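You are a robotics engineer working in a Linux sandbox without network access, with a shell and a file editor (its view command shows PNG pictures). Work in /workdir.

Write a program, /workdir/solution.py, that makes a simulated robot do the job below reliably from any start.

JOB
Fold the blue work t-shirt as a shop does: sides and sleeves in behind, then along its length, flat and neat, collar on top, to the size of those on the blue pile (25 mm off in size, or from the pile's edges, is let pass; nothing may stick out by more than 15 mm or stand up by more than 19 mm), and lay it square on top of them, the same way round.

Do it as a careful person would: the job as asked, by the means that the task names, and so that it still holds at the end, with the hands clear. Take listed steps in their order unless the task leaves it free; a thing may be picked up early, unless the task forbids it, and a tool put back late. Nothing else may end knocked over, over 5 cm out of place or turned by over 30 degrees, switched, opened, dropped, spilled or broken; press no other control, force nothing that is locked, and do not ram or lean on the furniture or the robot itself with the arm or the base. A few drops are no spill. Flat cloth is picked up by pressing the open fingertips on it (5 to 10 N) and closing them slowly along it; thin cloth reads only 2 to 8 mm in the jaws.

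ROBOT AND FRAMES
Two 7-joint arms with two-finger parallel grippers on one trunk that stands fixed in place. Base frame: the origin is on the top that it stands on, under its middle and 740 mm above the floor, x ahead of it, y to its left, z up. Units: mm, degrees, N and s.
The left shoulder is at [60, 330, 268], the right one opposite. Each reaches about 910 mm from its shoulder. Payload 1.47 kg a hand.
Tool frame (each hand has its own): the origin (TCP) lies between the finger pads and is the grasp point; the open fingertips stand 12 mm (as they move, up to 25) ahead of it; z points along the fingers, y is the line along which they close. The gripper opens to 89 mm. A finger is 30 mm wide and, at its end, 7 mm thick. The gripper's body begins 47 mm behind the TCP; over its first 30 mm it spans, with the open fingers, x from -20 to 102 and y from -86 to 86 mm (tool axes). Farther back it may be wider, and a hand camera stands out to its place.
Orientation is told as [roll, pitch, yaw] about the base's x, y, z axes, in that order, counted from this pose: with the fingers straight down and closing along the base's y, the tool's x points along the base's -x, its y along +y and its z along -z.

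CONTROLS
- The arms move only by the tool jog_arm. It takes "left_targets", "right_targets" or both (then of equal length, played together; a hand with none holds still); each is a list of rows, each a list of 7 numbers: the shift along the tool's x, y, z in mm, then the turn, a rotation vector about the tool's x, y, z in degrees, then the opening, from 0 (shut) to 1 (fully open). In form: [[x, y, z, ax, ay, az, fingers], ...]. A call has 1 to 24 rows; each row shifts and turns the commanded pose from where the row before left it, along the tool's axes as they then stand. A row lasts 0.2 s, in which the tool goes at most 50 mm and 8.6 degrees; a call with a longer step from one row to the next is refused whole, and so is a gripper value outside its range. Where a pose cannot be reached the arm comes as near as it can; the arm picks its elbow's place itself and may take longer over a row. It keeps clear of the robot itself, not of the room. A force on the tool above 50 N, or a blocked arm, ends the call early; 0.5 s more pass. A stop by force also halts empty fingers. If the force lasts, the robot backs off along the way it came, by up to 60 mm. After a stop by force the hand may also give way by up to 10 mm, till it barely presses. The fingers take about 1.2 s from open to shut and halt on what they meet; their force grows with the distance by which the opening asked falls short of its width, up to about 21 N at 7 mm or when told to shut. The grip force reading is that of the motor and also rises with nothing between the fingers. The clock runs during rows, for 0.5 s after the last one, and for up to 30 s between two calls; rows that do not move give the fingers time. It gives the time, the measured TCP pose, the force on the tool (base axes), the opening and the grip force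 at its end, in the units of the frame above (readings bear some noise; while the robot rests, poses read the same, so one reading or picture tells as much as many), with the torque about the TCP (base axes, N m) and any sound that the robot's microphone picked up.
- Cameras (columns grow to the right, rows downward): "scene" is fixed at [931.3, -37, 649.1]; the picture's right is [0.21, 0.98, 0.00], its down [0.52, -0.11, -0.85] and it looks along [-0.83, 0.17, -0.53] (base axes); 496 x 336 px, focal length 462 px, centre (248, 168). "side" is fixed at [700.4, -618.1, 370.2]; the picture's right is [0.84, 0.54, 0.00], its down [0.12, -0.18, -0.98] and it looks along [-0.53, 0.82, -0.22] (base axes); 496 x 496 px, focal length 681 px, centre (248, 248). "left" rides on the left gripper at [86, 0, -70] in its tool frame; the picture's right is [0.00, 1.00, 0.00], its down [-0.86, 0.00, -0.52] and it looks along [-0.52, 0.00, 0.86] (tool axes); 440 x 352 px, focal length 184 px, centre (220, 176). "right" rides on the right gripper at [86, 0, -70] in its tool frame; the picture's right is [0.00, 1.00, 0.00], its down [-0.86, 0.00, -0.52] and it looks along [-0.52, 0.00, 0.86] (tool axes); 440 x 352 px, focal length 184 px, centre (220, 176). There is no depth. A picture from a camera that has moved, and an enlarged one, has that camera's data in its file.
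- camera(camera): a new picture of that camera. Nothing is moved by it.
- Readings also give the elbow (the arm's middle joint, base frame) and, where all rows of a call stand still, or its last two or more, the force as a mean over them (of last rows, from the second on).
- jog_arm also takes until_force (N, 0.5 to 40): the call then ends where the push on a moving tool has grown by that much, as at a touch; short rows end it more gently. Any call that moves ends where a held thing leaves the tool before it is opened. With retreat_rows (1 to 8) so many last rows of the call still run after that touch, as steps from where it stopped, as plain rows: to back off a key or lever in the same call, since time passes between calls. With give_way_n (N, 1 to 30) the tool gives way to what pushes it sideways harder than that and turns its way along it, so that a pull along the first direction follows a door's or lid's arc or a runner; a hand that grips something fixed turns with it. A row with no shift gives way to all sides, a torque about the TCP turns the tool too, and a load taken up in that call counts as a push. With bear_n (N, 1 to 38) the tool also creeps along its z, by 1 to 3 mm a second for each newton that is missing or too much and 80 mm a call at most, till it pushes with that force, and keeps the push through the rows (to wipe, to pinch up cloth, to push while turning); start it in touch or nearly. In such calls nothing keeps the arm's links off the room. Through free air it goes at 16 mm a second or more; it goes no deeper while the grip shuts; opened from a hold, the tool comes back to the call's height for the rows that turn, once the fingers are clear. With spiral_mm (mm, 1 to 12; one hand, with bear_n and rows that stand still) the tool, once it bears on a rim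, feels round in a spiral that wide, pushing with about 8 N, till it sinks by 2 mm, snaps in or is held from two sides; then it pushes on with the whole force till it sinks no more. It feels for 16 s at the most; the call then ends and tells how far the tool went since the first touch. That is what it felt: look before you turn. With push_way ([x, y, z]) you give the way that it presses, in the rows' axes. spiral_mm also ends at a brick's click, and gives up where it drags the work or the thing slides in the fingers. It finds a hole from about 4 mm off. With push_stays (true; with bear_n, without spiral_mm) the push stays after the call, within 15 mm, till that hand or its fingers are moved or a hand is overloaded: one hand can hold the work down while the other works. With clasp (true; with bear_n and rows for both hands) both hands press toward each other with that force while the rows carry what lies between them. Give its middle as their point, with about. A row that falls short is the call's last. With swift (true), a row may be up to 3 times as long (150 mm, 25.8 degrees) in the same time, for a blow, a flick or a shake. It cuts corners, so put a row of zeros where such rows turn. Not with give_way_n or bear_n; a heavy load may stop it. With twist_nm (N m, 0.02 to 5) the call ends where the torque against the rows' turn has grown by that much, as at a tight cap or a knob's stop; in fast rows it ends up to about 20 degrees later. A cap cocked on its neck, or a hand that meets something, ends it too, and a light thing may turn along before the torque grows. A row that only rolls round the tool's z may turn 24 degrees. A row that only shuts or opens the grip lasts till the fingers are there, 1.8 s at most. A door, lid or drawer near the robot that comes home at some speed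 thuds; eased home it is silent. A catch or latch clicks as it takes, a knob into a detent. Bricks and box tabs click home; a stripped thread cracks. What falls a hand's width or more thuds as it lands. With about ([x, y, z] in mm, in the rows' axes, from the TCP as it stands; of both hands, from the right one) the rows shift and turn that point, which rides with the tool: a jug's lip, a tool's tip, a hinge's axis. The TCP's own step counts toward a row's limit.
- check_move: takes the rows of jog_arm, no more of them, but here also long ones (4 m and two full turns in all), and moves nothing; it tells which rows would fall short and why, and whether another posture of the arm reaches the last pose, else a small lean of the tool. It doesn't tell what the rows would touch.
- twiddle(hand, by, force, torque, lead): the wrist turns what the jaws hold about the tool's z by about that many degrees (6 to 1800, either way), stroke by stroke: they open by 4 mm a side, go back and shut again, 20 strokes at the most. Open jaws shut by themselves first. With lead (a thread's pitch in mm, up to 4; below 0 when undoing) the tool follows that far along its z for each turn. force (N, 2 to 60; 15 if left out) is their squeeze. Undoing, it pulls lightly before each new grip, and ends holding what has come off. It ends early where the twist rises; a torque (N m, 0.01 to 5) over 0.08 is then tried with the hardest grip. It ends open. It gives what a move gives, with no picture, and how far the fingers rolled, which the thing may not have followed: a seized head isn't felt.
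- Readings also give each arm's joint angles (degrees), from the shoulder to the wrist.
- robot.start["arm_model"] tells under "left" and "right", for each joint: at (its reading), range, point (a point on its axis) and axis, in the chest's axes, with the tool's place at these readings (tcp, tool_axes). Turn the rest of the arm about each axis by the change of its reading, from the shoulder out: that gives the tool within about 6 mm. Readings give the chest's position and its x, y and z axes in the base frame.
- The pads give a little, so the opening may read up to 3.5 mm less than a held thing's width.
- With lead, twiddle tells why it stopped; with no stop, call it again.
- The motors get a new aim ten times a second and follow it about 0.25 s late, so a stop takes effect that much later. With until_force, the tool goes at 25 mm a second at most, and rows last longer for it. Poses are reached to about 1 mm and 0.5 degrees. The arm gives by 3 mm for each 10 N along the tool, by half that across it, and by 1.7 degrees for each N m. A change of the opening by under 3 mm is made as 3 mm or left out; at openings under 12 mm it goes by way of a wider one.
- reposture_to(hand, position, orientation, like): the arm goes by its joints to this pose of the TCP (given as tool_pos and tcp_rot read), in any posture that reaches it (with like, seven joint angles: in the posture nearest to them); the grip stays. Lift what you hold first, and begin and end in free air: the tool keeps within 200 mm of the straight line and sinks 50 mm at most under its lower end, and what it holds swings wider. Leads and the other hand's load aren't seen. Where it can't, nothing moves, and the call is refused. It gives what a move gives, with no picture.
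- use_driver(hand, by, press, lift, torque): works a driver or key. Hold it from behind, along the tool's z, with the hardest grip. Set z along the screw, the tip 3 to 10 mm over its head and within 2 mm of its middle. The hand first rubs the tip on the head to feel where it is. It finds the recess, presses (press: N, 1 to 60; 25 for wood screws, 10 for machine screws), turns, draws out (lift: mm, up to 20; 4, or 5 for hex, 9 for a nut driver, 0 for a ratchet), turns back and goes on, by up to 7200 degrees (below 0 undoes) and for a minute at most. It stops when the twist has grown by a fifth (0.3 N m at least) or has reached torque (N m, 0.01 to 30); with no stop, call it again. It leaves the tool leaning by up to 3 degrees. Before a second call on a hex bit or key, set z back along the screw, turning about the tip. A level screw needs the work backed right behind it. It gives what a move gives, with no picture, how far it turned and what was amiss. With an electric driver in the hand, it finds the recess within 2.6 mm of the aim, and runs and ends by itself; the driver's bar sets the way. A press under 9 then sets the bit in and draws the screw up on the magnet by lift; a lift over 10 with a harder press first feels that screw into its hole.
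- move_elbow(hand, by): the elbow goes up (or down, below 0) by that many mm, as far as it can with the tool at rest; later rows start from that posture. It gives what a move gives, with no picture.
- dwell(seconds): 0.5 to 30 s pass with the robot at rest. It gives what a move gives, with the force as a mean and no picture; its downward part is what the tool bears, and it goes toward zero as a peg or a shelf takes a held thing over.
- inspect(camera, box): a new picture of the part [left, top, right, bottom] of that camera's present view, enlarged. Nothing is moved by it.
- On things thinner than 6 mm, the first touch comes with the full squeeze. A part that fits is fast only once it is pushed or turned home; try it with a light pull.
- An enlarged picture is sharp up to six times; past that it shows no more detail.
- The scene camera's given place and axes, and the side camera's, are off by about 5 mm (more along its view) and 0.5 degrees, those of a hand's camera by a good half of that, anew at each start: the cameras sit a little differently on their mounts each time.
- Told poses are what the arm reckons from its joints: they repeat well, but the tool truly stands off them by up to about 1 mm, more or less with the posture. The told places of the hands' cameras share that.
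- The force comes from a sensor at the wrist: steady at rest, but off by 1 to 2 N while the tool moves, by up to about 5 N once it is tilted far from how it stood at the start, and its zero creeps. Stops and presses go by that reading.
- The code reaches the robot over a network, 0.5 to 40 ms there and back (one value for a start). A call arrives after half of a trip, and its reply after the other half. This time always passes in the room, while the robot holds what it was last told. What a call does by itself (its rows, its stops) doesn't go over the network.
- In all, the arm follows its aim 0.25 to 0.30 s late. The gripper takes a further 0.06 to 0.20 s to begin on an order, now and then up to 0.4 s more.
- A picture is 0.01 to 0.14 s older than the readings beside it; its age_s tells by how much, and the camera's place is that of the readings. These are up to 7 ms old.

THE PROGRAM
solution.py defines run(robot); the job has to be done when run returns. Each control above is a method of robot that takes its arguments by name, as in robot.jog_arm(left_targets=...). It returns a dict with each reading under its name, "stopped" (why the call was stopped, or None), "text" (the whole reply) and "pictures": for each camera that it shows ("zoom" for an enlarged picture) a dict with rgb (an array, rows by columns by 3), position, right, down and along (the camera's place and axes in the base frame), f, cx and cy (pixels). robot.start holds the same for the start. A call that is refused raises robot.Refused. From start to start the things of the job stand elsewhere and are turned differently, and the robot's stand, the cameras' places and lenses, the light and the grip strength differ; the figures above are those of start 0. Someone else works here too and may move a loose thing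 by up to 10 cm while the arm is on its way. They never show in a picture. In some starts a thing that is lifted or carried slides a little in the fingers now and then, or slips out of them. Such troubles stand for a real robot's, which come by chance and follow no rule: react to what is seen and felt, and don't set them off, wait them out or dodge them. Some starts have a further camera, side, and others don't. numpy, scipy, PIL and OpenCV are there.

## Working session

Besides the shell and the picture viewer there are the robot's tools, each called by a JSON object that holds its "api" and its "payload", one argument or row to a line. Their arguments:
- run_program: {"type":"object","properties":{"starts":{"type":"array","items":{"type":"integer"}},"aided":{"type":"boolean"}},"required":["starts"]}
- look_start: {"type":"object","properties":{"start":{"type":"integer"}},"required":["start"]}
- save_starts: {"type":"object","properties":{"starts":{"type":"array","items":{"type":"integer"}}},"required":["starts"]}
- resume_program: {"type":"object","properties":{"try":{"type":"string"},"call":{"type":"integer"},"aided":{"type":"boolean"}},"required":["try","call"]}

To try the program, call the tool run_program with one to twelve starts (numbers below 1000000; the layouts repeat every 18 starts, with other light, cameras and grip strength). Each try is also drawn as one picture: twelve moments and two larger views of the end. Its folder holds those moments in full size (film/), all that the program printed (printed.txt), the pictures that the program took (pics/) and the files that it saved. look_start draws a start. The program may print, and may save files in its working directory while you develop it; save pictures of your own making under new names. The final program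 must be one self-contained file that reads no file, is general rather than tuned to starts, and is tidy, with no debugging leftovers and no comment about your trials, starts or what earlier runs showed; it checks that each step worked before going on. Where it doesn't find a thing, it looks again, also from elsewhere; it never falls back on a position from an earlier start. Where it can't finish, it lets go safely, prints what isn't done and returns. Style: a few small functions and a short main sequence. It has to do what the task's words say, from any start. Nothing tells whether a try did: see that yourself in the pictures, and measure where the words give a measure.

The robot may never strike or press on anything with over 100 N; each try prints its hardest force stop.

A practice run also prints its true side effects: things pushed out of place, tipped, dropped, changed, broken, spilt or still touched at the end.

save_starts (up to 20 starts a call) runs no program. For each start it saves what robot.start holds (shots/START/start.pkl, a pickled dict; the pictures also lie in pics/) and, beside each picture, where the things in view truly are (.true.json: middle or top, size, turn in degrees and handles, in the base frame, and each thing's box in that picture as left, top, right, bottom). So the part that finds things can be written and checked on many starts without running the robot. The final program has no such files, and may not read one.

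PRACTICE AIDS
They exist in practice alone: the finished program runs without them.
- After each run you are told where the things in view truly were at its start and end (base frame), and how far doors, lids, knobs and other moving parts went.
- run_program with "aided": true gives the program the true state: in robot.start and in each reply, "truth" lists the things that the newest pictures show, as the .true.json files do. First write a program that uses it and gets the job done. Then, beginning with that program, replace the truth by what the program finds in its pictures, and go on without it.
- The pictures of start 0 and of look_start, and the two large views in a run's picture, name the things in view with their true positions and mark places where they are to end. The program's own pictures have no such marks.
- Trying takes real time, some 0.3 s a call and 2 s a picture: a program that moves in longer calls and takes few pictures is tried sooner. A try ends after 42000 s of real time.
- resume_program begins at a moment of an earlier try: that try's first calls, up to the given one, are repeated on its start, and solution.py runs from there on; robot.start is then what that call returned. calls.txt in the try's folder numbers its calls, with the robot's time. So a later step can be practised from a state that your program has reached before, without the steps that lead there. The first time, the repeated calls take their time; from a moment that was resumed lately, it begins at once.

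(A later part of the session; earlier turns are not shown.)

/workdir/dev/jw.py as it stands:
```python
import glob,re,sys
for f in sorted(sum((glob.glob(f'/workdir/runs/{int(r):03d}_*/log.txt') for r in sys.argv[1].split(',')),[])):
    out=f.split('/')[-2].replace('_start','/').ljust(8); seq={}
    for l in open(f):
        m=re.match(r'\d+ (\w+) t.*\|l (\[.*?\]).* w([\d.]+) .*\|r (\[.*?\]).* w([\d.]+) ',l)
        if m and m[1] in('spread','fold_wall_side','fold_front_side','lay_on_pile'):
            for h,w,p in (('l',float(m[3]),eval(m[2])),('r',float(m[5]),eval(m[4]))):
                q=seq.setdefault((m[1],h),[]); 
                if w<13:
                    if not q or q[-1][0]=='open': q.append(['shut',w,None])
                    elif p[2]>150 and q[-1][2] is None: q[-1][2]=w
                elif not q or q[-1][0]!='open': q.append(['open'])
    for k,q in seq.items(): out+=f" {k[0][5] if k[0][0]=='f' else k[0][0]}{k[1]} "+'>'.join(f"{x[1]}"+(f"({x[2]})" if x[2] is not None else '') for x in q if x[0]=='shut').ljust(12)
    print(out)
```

View /workdir/runs/024_start198/film.png

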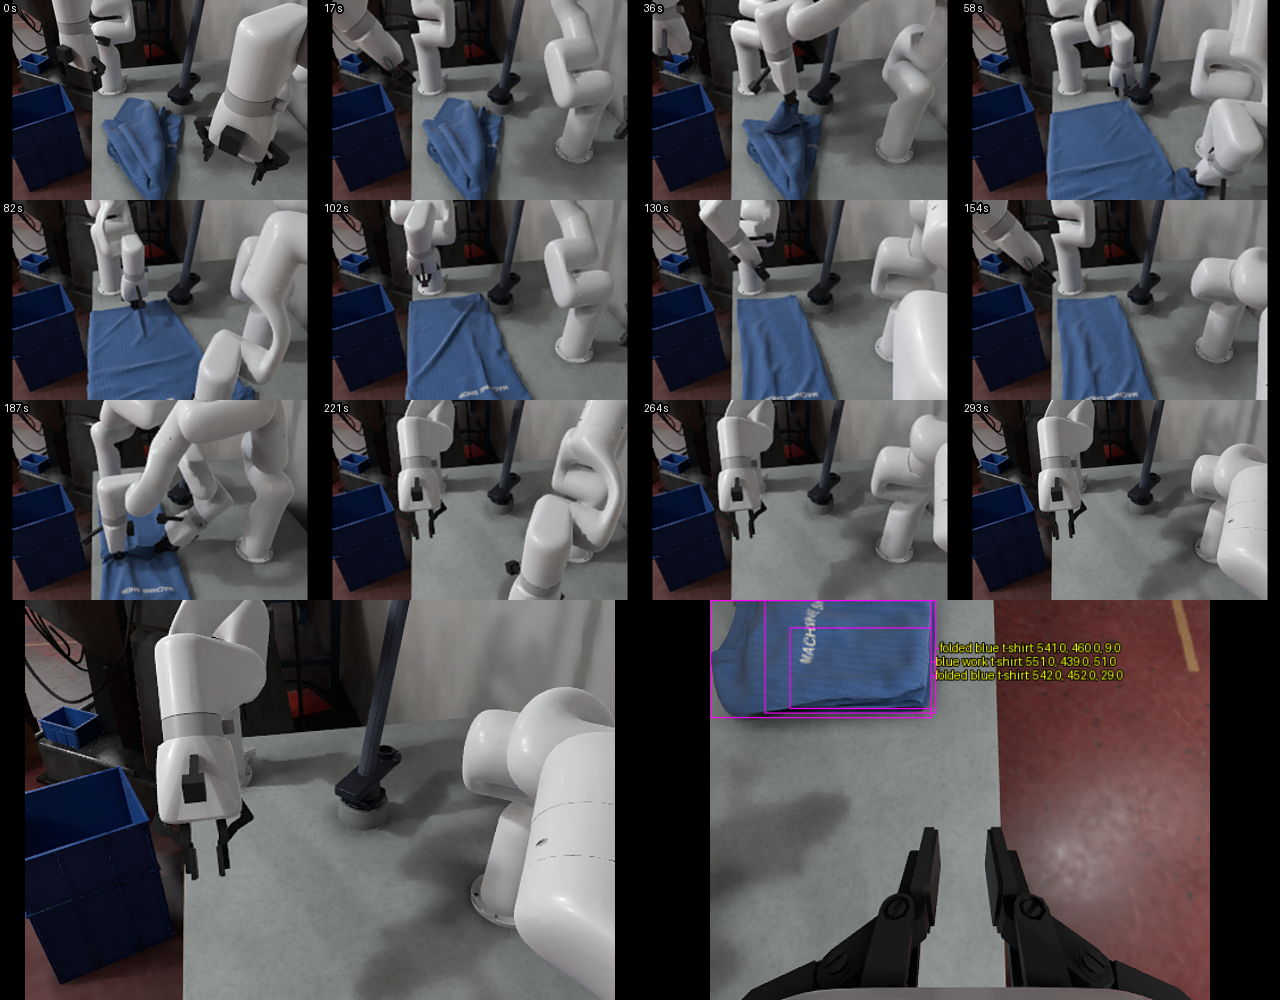

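View /workdir/dev/o.png

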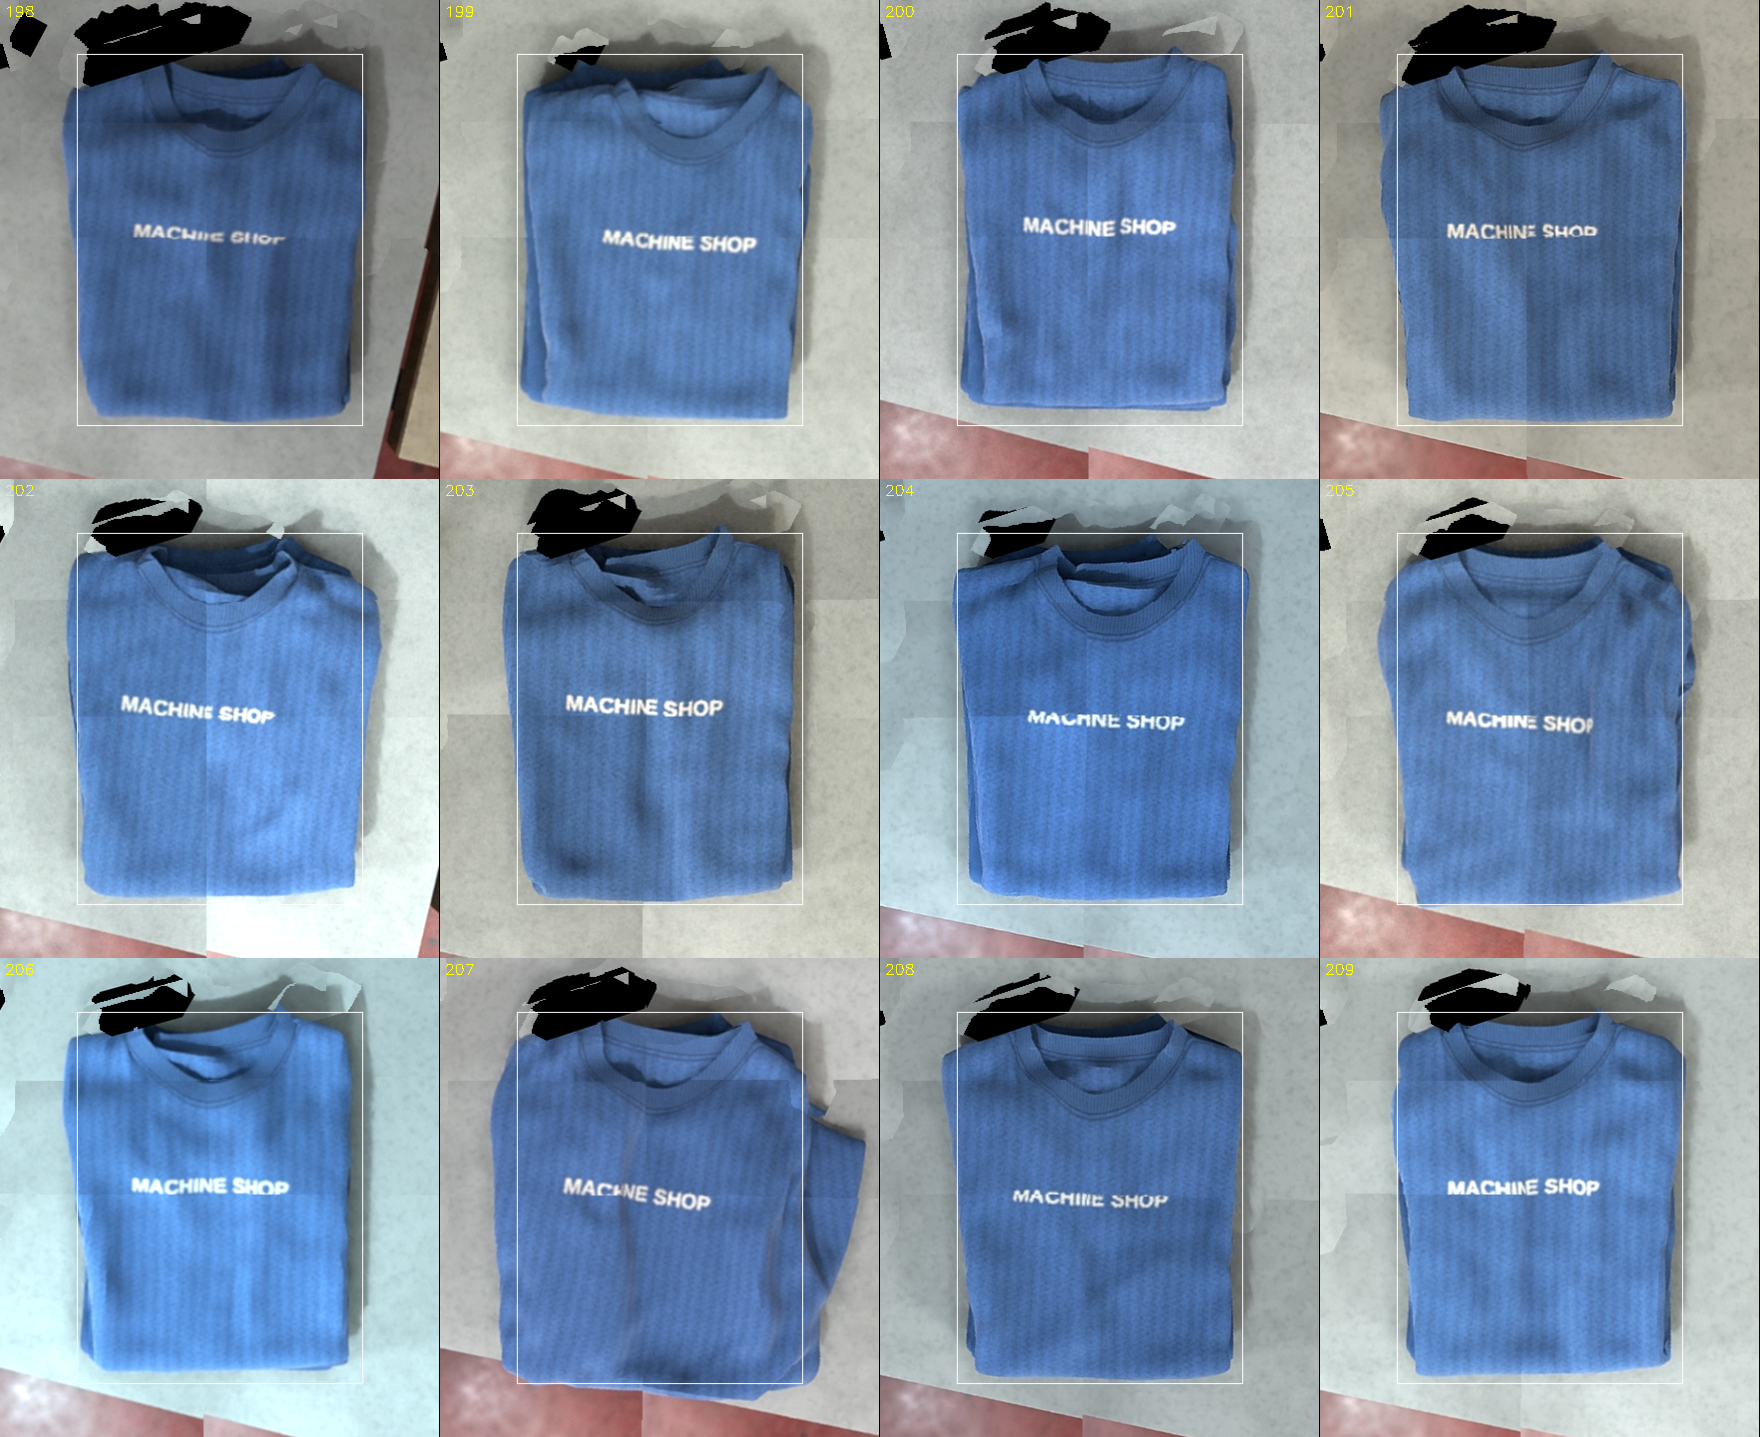

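```bash
cd /workdir/dev; python3 wd.py 24; python3 jw.py 24 | tail -15
```

```text
198    fron way  1.3 c(404,-194) len -510..194 | 118/-140 117/-143 120/-139 113/-137 121/-137 119/-145 115/-141 |  top 0
199    fron way  1.6 c(415,-216) len -501..189 | 119/-124 123/-122 128/-120 131/-115 128/-111 125/-114 119/-117 |  top 0
200    fron way  0.4 c(405,-199) len -504..190 | 107/-163 116/-148 121/-139 122/-128 119/-124 117/-123 114/-121 |  top 0
201    fron way  1.2 c(394,-182) len -499..186 | 104/-152 111/-152 121/-148 124/-142 116/-141 115/-147 109/-149 |  top 0
202    fron way  1.8 c(399,-184) len -509..191 | 106/-167 112/-158 117/-154 120/-149 114/-151 114/-162 107/-161 |  top 0
203    fron way  2.4 c(401,-194) len -514..185 | 109/-158 115/-139 114/-138 119/-139 116/-137 117/-142 112/-139 |  top 0
204    fron way  5.0 c(396,-201) len -511..194 | 118/-129 120/-115 124/-117 128/-124 121/-123 118/-129 114/-133 |  top 0
205    fron way  1.3 c(396,-189) len -513..193 | 104/-154 112/-152 113/-148 115/-150 112/-154 111/-155 111/-154 |  top 0
206    fron way -0.1 c(406,-193) len -501..192 | 112/-150 116/-142 118/-139 122/-131 117/-129 114/-132 113/-132 |  top 0
207    fron way  3.6 c(388,-156) len -521..185 | 118/-185 126/-169 108/-177 122/-192 123/-208 114/-209 115/-163 |  top 0
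208    fron way  0.7 c(395,-174) len -503..188 | 93/-167 100/-161 106/-155 93/-145 110/-139 115/-137 120/-134 |  top 0
209    fron way  2.4 c(392,-197) len -501..187 | 124/-156 107/-156 111/-149 110/-139 107/-136 111/-139 116/-137 |  top 0
024/198  sl 3.1>4.1(3.7) sr 3.7(2.4)     wl 4.1(4.1)     wr 4.1(3.7)     fl 4.1(4.1)     fr 4.1(4.1)     ll 6.8(6.5)     lr 6.8(6.5)    
024/199  sl 4.5(3.9)     sr 3.9(3.6)     wl 5.1(4.8)     wr 3.9(3.9)     fl 2.7>3.6(3.6) fr 3.6(3.6)     ll 8.1(7.5)     lr 7.5(6.3)    
024/200  sl 5.1(4.8)     sr 3.8(3.5)     wl 3.5(3.5)     wr 3.5(3.5)     fl 4.5(3.8)     fr 4.5(4.5)     ll 8.0(7.0)     lr 7.7(6.4)    
024/201  sl 4.4(4.0)     sr 4.4(4.0)     wl 3.5(3.5)     wr 4.0(4.0)     fl 4.4(4.0)     fr 3.5(3.5)     ll 6.8(6.8)     lr 6.4(5.9)    
024/202  sl 4.3(4.3)     sr 3.6(3.6)     wl 4.0(3.6)     wr 3.6(3.2)     fl 4.0(2.5)     fr 4.7(4.3)     ll 7.2(6.5)     lr 7.2(6.5)    
024/203  sl 4.3(4.3)     sr 4.3(4.1)     wl 4.8(4.3)     wr 3.6(3.6)     fl 4.8(4.3)     fr 6.0(3.2)     ll 8.0(7.1)     lr 8.8(7.6)    
024/204  sl 4.4(4.1)     sr 3.7(3.3)     wl 3.7(3.7)     wr 4.1(4.1)     fl 4.4(4.4)     fr 3.3>4.1(4.1) ll 7.0(6.7)     lr 7.8(6.3)    
024/205  sl 4.6(4.2)     sr 3.0>4.6(4.2) wl 3.4(3.4)     wr 4.2(4.2)     fl 3.4(3.4)     fr 4.6(4.2)     ll 5.7(5.3)     lr 7.2(6.5)    
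024/206  sl 4.4(4.1)     sr 4.1(4.1)     wl 4.1(3.6)     wr 4.1(4.1)     fl 3.6(3.2)     fr 3.6(3.6)     ll 7.1(6.8)     lr 6.8(6.5)    
024/207  sl 3.9(3.9)     sr 3.6(3.6)     wl 3.9(3.6)     wr 3.3>8.1(3.9) fl 0.0>8.7      fr 0.0>3.3>2.7  ll 5.1>6.9(6.3) lr 6.9(6.0)    
024/208  sl 4.4(3.9)     sr 3.9(3.9)     wl 3.6(3.6)     wr 3.6(3.1)     fl 5.2(4.7)     fr 2.3>4.7(4.7) ll 7.5(7.3)     lr 6.5(6.0)    
024/209  sl 4.7(3.9)     sr 3.9(3.5)     wl 3.5(3.5)     wr 3.5(3.5)     fl 3.9(3.9)     fr 2.7>4.7(4.7) ll 5.9(5.5)     lr 8.2(7.0)    
```

```bash
cd /workdir/dev; cp src/main.py src/main_024.py; sed -n 300,336p src/main.py; cat st.py; cat ab.py; cat wd.py; cat jw.py
```

```text
    if len(points) > 40:
        across = heading(np.linalg.eigh(np.cov(points.T))[1][:, 1]) % 180
        first, last = np.percentile(points @ unit(across), [1, 99])
        if 120 < last - first < 200:
            return points.mean(0) + ((first + last) / 2 - points.mean(0) @ unit(across)) * unit(across), across - 90
    return None, 0


def find_pile(arms, known=None):
    for place in ((770, 60), (720, 0), (810, 110)):
        try:
            return Pile(arms.look('left', place, 500, PILE_TOP - 4), known)
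        except Trouble as trouble:
            reason = trouble
    raise reason


def find_shirt(arms, pile, lettered=True, level=6):
    """The shirt on the bench; lettered, it is measured from the print on its chest."""
    for shift in ((0, 0), (50, 25), (-30, -25)):
        collar_end = arms.look('left', np.add((560, 80), shift), 440, level)
        hem_end = arms.look('right', np.add((200, -295), shift), 440, level)
        colours = np.where(PLACES[..., :1] > 310, collar_end, hem_end)
        mask = largest(is_blue(colours) & ~pile.covers(PLACES, 8))
        shirt = Shape(mask, *find_print(colours, mask))
        if mask.sum() > 15000 and (shirt.origin is not None or not lettered):
            return shirt
    raise Trouble('the shirt does not lie open' if lettered else 'the shirt is not in view')


def straight_edge(shirt, last, least, most):
    """Aligns the shirt with its edge on the wall's side, up to `last`, and tells how far across that lies."""
    for _ in range(2):
        shirt.align([1], -400, last)
    edge = shirt.side(1, np.linspace(-400, last, 21))
    if not (least < edge.min() and edge.max() < most and shirt.end(-1, 0) < -440):
        raise Trouble('the shirt does not lie as it should after the step before')
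"""st.py run k starts... : k-th survey (0 heap, 1 after A, ...) of each start"""
from v import *
def surveys(run,s):
    P=pics(f'/workdir/runs/{run:03d}_start{s}'); out=[]
    for a,b in zip(P,P[1:]):
        if 'left' in a['name'] and 'right' in b['name'] and a['position'][2]>400 and b['position'][2]>400: out.append((a,b))
    return out
def topv(pair,u=(-200,760),v=(-400,220),res=1.5,z=6):
    U,V=np.meshgrid(np.arange(u[0],u[1],res),np.arange(v[1],v[0],-res)); P=np.stack([(U-V)*S2,(U+V)*S2,np.full(U.shape,z)],-1)
    ims=[]
    for p in pair:
        uv=np.nan_to_num(project(p,P),nan=-99).astype(np.float32)-.5
        ims.append(cv2.remap(p['rgb'][:208],uv[...,0],uv[...,1],cv2.INTER_CUBIC))
    im=np.where(U[...,None]>310,ims[0],ims[1])
    return grid_uv(np.ascontiguousarray(im),u,v,res,200)
if __name__=='__main__':
    run,k=int(sys.argv[1]),int(sys.argv[2]); S=list(map(int,sys.argv[3:])) or sorted(int(r.split('start')[-1]) for r in glob.glob(f'/workdir/runs/{run:03d}_*'))
    ims=[]
    for s in S:
        sv=surveys(run,s); ims.append(topv(sv[k]) if k<len(sv) else np.zeros((10,10,3),np.uint8))
    sheet(ims,3,640,names=list(map(str,S)),asp=620/960,gain=1.25)
"""ab.py run: edge profiles after A, B and C from the program's own surveys"""
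from st import *
import re
G={}; exec(open('src/main.py').read(),G); PL=G['PLACES']
def shape(pair,level=6):
    ims=[]
    for p in pair:
        P=np.dstack([PL,np.full(PL.shape[:2],level)])@G['BENCH'].T
        uv=np.nan_to_num(project(p,P),nan=-99).astype(np.float32)-.5
        ims.append(cv2.remap(p['rgb'][:208].astype(np.float32)+1,uv[...,0],uv[...,1],cv2.INTER_LINEAR))
    c=np.where(PL[...,:1]>310,*ims); m=G['is_blue'](c)
    m2=G['largest'](m&(PL[...,0]<612-0.0*PL[...,1]))
    return G['Shape'](m2,*G['find_print'](c,m2))
def pinches(run,s,tag):
    for l in open(f'/workdir/runs/{run:03d}_start{s}/log.txt'):
        m=re.search(tag+r' .*\|l (\[.*?\]).* w([\d.]+) .*\|r (\[.*?\]).* w([\d.]+) ',l)
        if m and 30<float(m[2])<70 and eval(m[1])[2]<15: return np.array(eval(m[3])[:2]),np.array(eval(m[1])[:2])
if __name__=='__main__':
  for run in map(int,sys.argv[1].split(',')):
    for s in sorted(int(r.split('start')[-1]) for r in glob.glob(f'/workdir/runs/{run:03d}_*')):
        sv=surveys(run,s); 
        try:
            A,B,C=shape(sv[1]),shape(sv[2]),shape(sv[3],10); o=f'{s:4d}'
            for name,S,last,tag in (('A',A,-160,'fold_wall_side'),('B',B,0,'fold_front_side'),('C',C,0,None)):
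                w0=S.way
                for _ in range(2): S.align([1],-400,last)
                al=np.array([-440,-300,-170,-60,40,110])
                o+=f" {name} c({S.origin[0]:.0f},{S.origin[1]:.0f}) way {S.way:.1f}/{w0:.1f} "
                if name!='A': o+='W'+','.join(f'{x:.0f}' for x in S.side(1,al))
                else: o+=f'W{np.median(S.side(1,al[:3])):.0f}'
                if name=='C': o+=' F'+','.join(f'{x:.0f}' for x in S.side(-1,al[2:]))
                if tag:
                    h,sh=pinches(run,s,tag); o+=' pin '+','.join(f'{S.local(x)[1]:.0f}' for x in (h,sh))+f' @{S.local(sh)[0]:.0f}'
                o+=' |'
            print(o)
        except Exception as e: print(s,'?',repr(e))
"""wd.py run : strip widths from stereo"""
from hm import *
def meas(a):
    name,S=a; Z=[nofingers(p) for p in S['Z']]; base=S['base']; pile=(*S['centre'],S['rot']); half=(400,210); res=1.25
    H,col,X,Y=heightmap(Z,pile,res,half,zs=np.arange(-4,52,1.5))
    f=col.astype(float); blue=(f[...,2]-f[...,0])>.16*(f[...,2]+f[...,0]+40); blue&=X<372
    lab,_=ndimage.label(ndimage.binary_opening(blue,iterations=2)); m=ndimage.binary_fill_holes(lab==1+np.argmax(np.bincount(lab.ravel())[1:]))
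    let=ndimage.binary_erosion(m,iterations=8)&~blue&(f.min(-1)>120); P=np.c_[X[let],Y[let]]; P=P[np.abs(P[:,0]-np.median(P[:,0]))<25]
    c=np.array([np.median(P[:,0]),np.percentile(P[:,1],[1,99]).mean()])
    w=S['work'] or dict(own_corners=[],top_z=0); K=[UV(k[:2])-S['centre'] for k in w['own_corners']+([w['neck']] if 'neck' in w else [])]
    Q=np.c_[X[m],Y[m]]; xs=np.arange(-400,1,20)+c[0]; e=[Q[np.abs(Q[:,0]-x)<2,1].max() for x in xs]; th=np.arctan(np.polyfit(xs,e,1)[0])
    R=np.array([[np.cos(th),-np.sin(th)],[np.sin(th),np.cos(th)]]); L=(Q-c)@R
    out=f"{name:6s} {S['tag']} way {np.degrees(th):4.1f} c({c[0]+250:.0f},{c[1]-200:.0f}) len {L[:,0].min():.0f}..{L[:,0].max():.0f} |"
    for al in (-470,-400,-300,-170,-60,40,120):
        k=np.abs(L[:,0]-al)<3
        out+=f" {L[k,1].max():.0f}/{L[k,1].min():.0f}" if k.any() else ' -'
    return out+' | '+' '.join('({:.0f},{:.0f})'.format(*((k-c)@R)) for k in K)+f" top {w['top_z']:.0f}"
if __name__=='__main__':
    from multiprocessing import Pool
    J=[]
    for r in sorted(glob.glob(f'/workdir/runs/{int(sys.argv[1]):03d}_*/stereo.pkl'),key=lambda r:int(r.split('start')[-1].split('/')[0])):
        s=r.split('start')[-1].split('/')[0]; J+=[(s,S) for S in pickle.load(open(r,'rb')) if S['base']==0]
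    cv2.setNumThreads(1)
    for o in Pool(2).map(meas,J): print(o)
import glob,re,sys
for f in sorted(sum((glob.glob(f'/workdir/runs/{int(r):03d}_*/log.txt') for r in sys.argv[1].split(',')),[])):
    out=f.split('/')[-2].replace('_start','/').ljust(8); seq={}
    for l in open(f):
        m=re.match(r'\d+ (\w+) t.*\|l (\[.*?\]).* w([\d.]+) .*\|r (\[.*?\]).* w([\d.]+) ',l)
        if m and m[1] in('spread','fold_wall_side','fold_front_side','lay_on_pile'):
            for h,w,p in (('l',float(m[3]),eval(m[2])),('r',float(m[5]),eval(m[4]))):
                q=seq.setdefault((m[1],h),[]); 
                if w<13:
                    if not q or q[-1][0]=='open': q.append(['shut',w,None])
                    elif p[2]>150 and q[-1][2] is None: q[-1][2]=w
                elif not q or q[-1][0]!='open': q.append(['open'])
    for k,q in seq.items(): out+=f" {k[0][5] if k[0][0]=='f' else k[0][0]}{k[1]} "+'>'.join(f"{x[1]}"+(f"({x[2]})" if x[2] is not None else '') for x in q if x[0]=='shut').ljust(12)
    print(out)
```

```bash
cd /workdir/dev; python3 ab.py 24 | cut -c1-220; grep -h "PUSH\|PILE\|DRAPE" ../runs/024_start{198,199,200,203,205}/log.txt; cat ../runs/024_start198/calls.txt | cut -c1-80 | awk 'NR%6==0' | head -30
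```

```text
 198 A c(428,-205) way 11.8/4.6 W252 pin 105,101 @140 | B c(383,-151) way 2.1/1.0 W111,114,110,111,128,129 pin -133,-129 @140 | C c(401,-197) way 2.1/-3.1 W124,130,132,128,124,121 F-131,-129,-136,-147 |
 199 A c(427,-222) way 6.4/5.2 W233 pin 106,101 @132 | B c(407,-141) way 3.3/5.5 W107,111,110,107,117,123 pin -136,-131 @138 | C c(422,-217) way 1.4/0.2 W124,130,131,129,126,122 F-117,-106,-104,-114 |
 200 A c(418,-211) way 7.6/4.2 W236 pin 106,100 @134 | B c(391,-146) way 4.6/3.3 W117,112,114,111,121,121 pin -132,-129 @136 | C c(406,-196) way 1.7/-1.2 W115,123,123,124,119,117 F-127,-114,-119,-123 |
 201 A c(418,-222) way 8.2/4.4 W249 pin 108,93 @133 | B c(378,-143) way 1.4/4.7 W94,99,95,102,120,122 pin -148,-134 @144 | C c(387,-195) way 2.0/-5.9 W120,129,133,125,125,121 F-128,-133,-139,-152 |
 202 A c(416,-218) way 11.0/7.9 W262 pin 106,100 @138 | B c(381,-145) way 3.1/1.7 W103,101,96,100,119,131 pin -145,-141 @132 | C c(395,-185) way 2.1/-1.3 W109,118,117,115,116,113 F-147,-149,-153,-159 |
 203 A c(420,-210) way 9.6/6.2 W242 pin 106,100 @128 | B c(381,-146) way 3.1/6.2 W108,108,105,105,118,128 pin -138,-135 @140 | C c(394,-196) way 2.6/0.7 W114,120,122,121,120,113 F-137,-134,-140,-145 |
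 204 A c(409,-203) way 10.9/9.0 W241 pin 106,100 @141 | B c(383,-141) way 5.2/3.2 W114,111,107,109,116,118 pin -137,-133 @139 | C c(393,-201) way 6.2/2.0 W126,127,130,129,125,120 F-119,-119,-124,-134 |
 205 A c(421,-222) way 11.1/3.3 W265 pin 106,101 @125 | B c(381,-152) way 2.0/1.2 W99,98,100,94,113,122 pin -145,-141 @129 | C c(396,-196) way 1.0/-6.2 W104,117,119,109,111,112 F-141,-151,-155,-160 |
 206 A c(412,-210) way 10.5/7.0 W253 pin 106,99 @140 | B c(386,-139) way 2.6/2.4 W109,112,111,108,119,124 pin -135,-133 @136 | C c(400,-193) way -0.4/-1.9 W116,119,118,121,119,120 F-132,-125,-127,-134 |
 207 A c(412,-221) way 12.4/4.1 W270 pin 106,99 @139 | B c(376,-151) way 2.9/3.3 W120,115,112,119,124,128 pin -124,-122 @141 | C c(382,-159) way 2.4/1.0 W109,115,116,117,121,123 F-188,-193,-197,-190 |
 208 A c(418,-216) way 10.9/5.6 W256 pin 106,99 @140 | B c(386,-147) way 3.0/1.8 W112,107,114,104,119,125 pin -135,-130 @137 | C c(388,-180) way 3.4/0.5 W115,122,124,114,114,114 F-128,-131,-135,-141 |
 209 A c(420,-214) way 8.4/3.6 W243 pin 106,94 @131 | B c(382,-143) way 3.6/7.8 W105,96,92,99,115,124 pin -151,-136 @137 | C c(390,-196) way 3.5/4.1 W119,113,113,112,116,122 F-136,-130,-133,-141 |
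PILE [700. -65.] -0.0 268 350
PUSH [-74.  12.]
PILE [773.4 -52.8] 14.2 268 350
PUSH [45. -2.]
PILE [730.  -65.3] 13.2 268 350
DRAPE span 137 [(64, -3), (58, -5), (48, -12), (48, -14), (48, -6), (50, -3)]
PUSH [ 29. -13.]
PILE [773.1 -77.9] 9.3 265 346
PUSH [33.  3.]
PILE [744.4 -86.5] 13.3 265 346
DRAPE span 128 [(68, -3), (62, -6), (50, -4), (50, -3), (56, -3), (79, 9)]
PUSH [-30.  -4.]
PILE [ 784.2 -106.5] 2.6 264 344
PUSH [49.  9.]
PILE [ 737.5 -118.3] 14.4 264 344
DRAPE span 108 [(64, -3), (58, -4), (50, -8), (52, -5), (60, -3), (79, 11)]
PUSH [-48. -12.]
PILE [779.4 -32.2] -9.0 270 351
PUSH [-36.  21.]
PILE [814.2 -29.2] 5.8 270 351
PUSH [101.   6.]
PILE [712.2 -47.2] 12.5 270 351
DRAPE span 128 [(64, -5), (58, -7), (48, -19), (48, -26), (48, -19), (48, -13)]
PUSH [-69. -22.]
PILE [ 788.7 -117.4] -6.2 269 352
PUSH [63. 18.]
PILE [ 727.5 -125.1] 13.6 269 352
DRAPE span 126 [(58, -3), (52, -4), (48, -21), (48, -14), (50, -7), (52, -2)]
PUSH [-61. -20.]
6 10.5 s jog_arm
12 16.6 s reposture_to
18 27.6 s jog_arm
24 39.6 s jog_arm
30 59.6 s jog_arm
36 72.9 s reposture_to
42 89.3 s jog_arm
48 98.5 s camera
54 115.0 s jog_arm
60 128.2 s reposture_to
66 132.9 s inspect
72 137.9 s inspect
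78 142.0 s inspect
84 152.4 s jog_arm
90 162.6 s reposture_to
96 175.6 s reposture_to
102 193.8 s jog_arm
108 207.3 s jog_arm
114 213.2 s jog_arm
120 218.5 s reposture_to
126 237.0 s reposture_to
132 264.1 s jog_arm
138 273.5 s inspect
144 278.0 s inspect
150 288.0 s jog_arm
```

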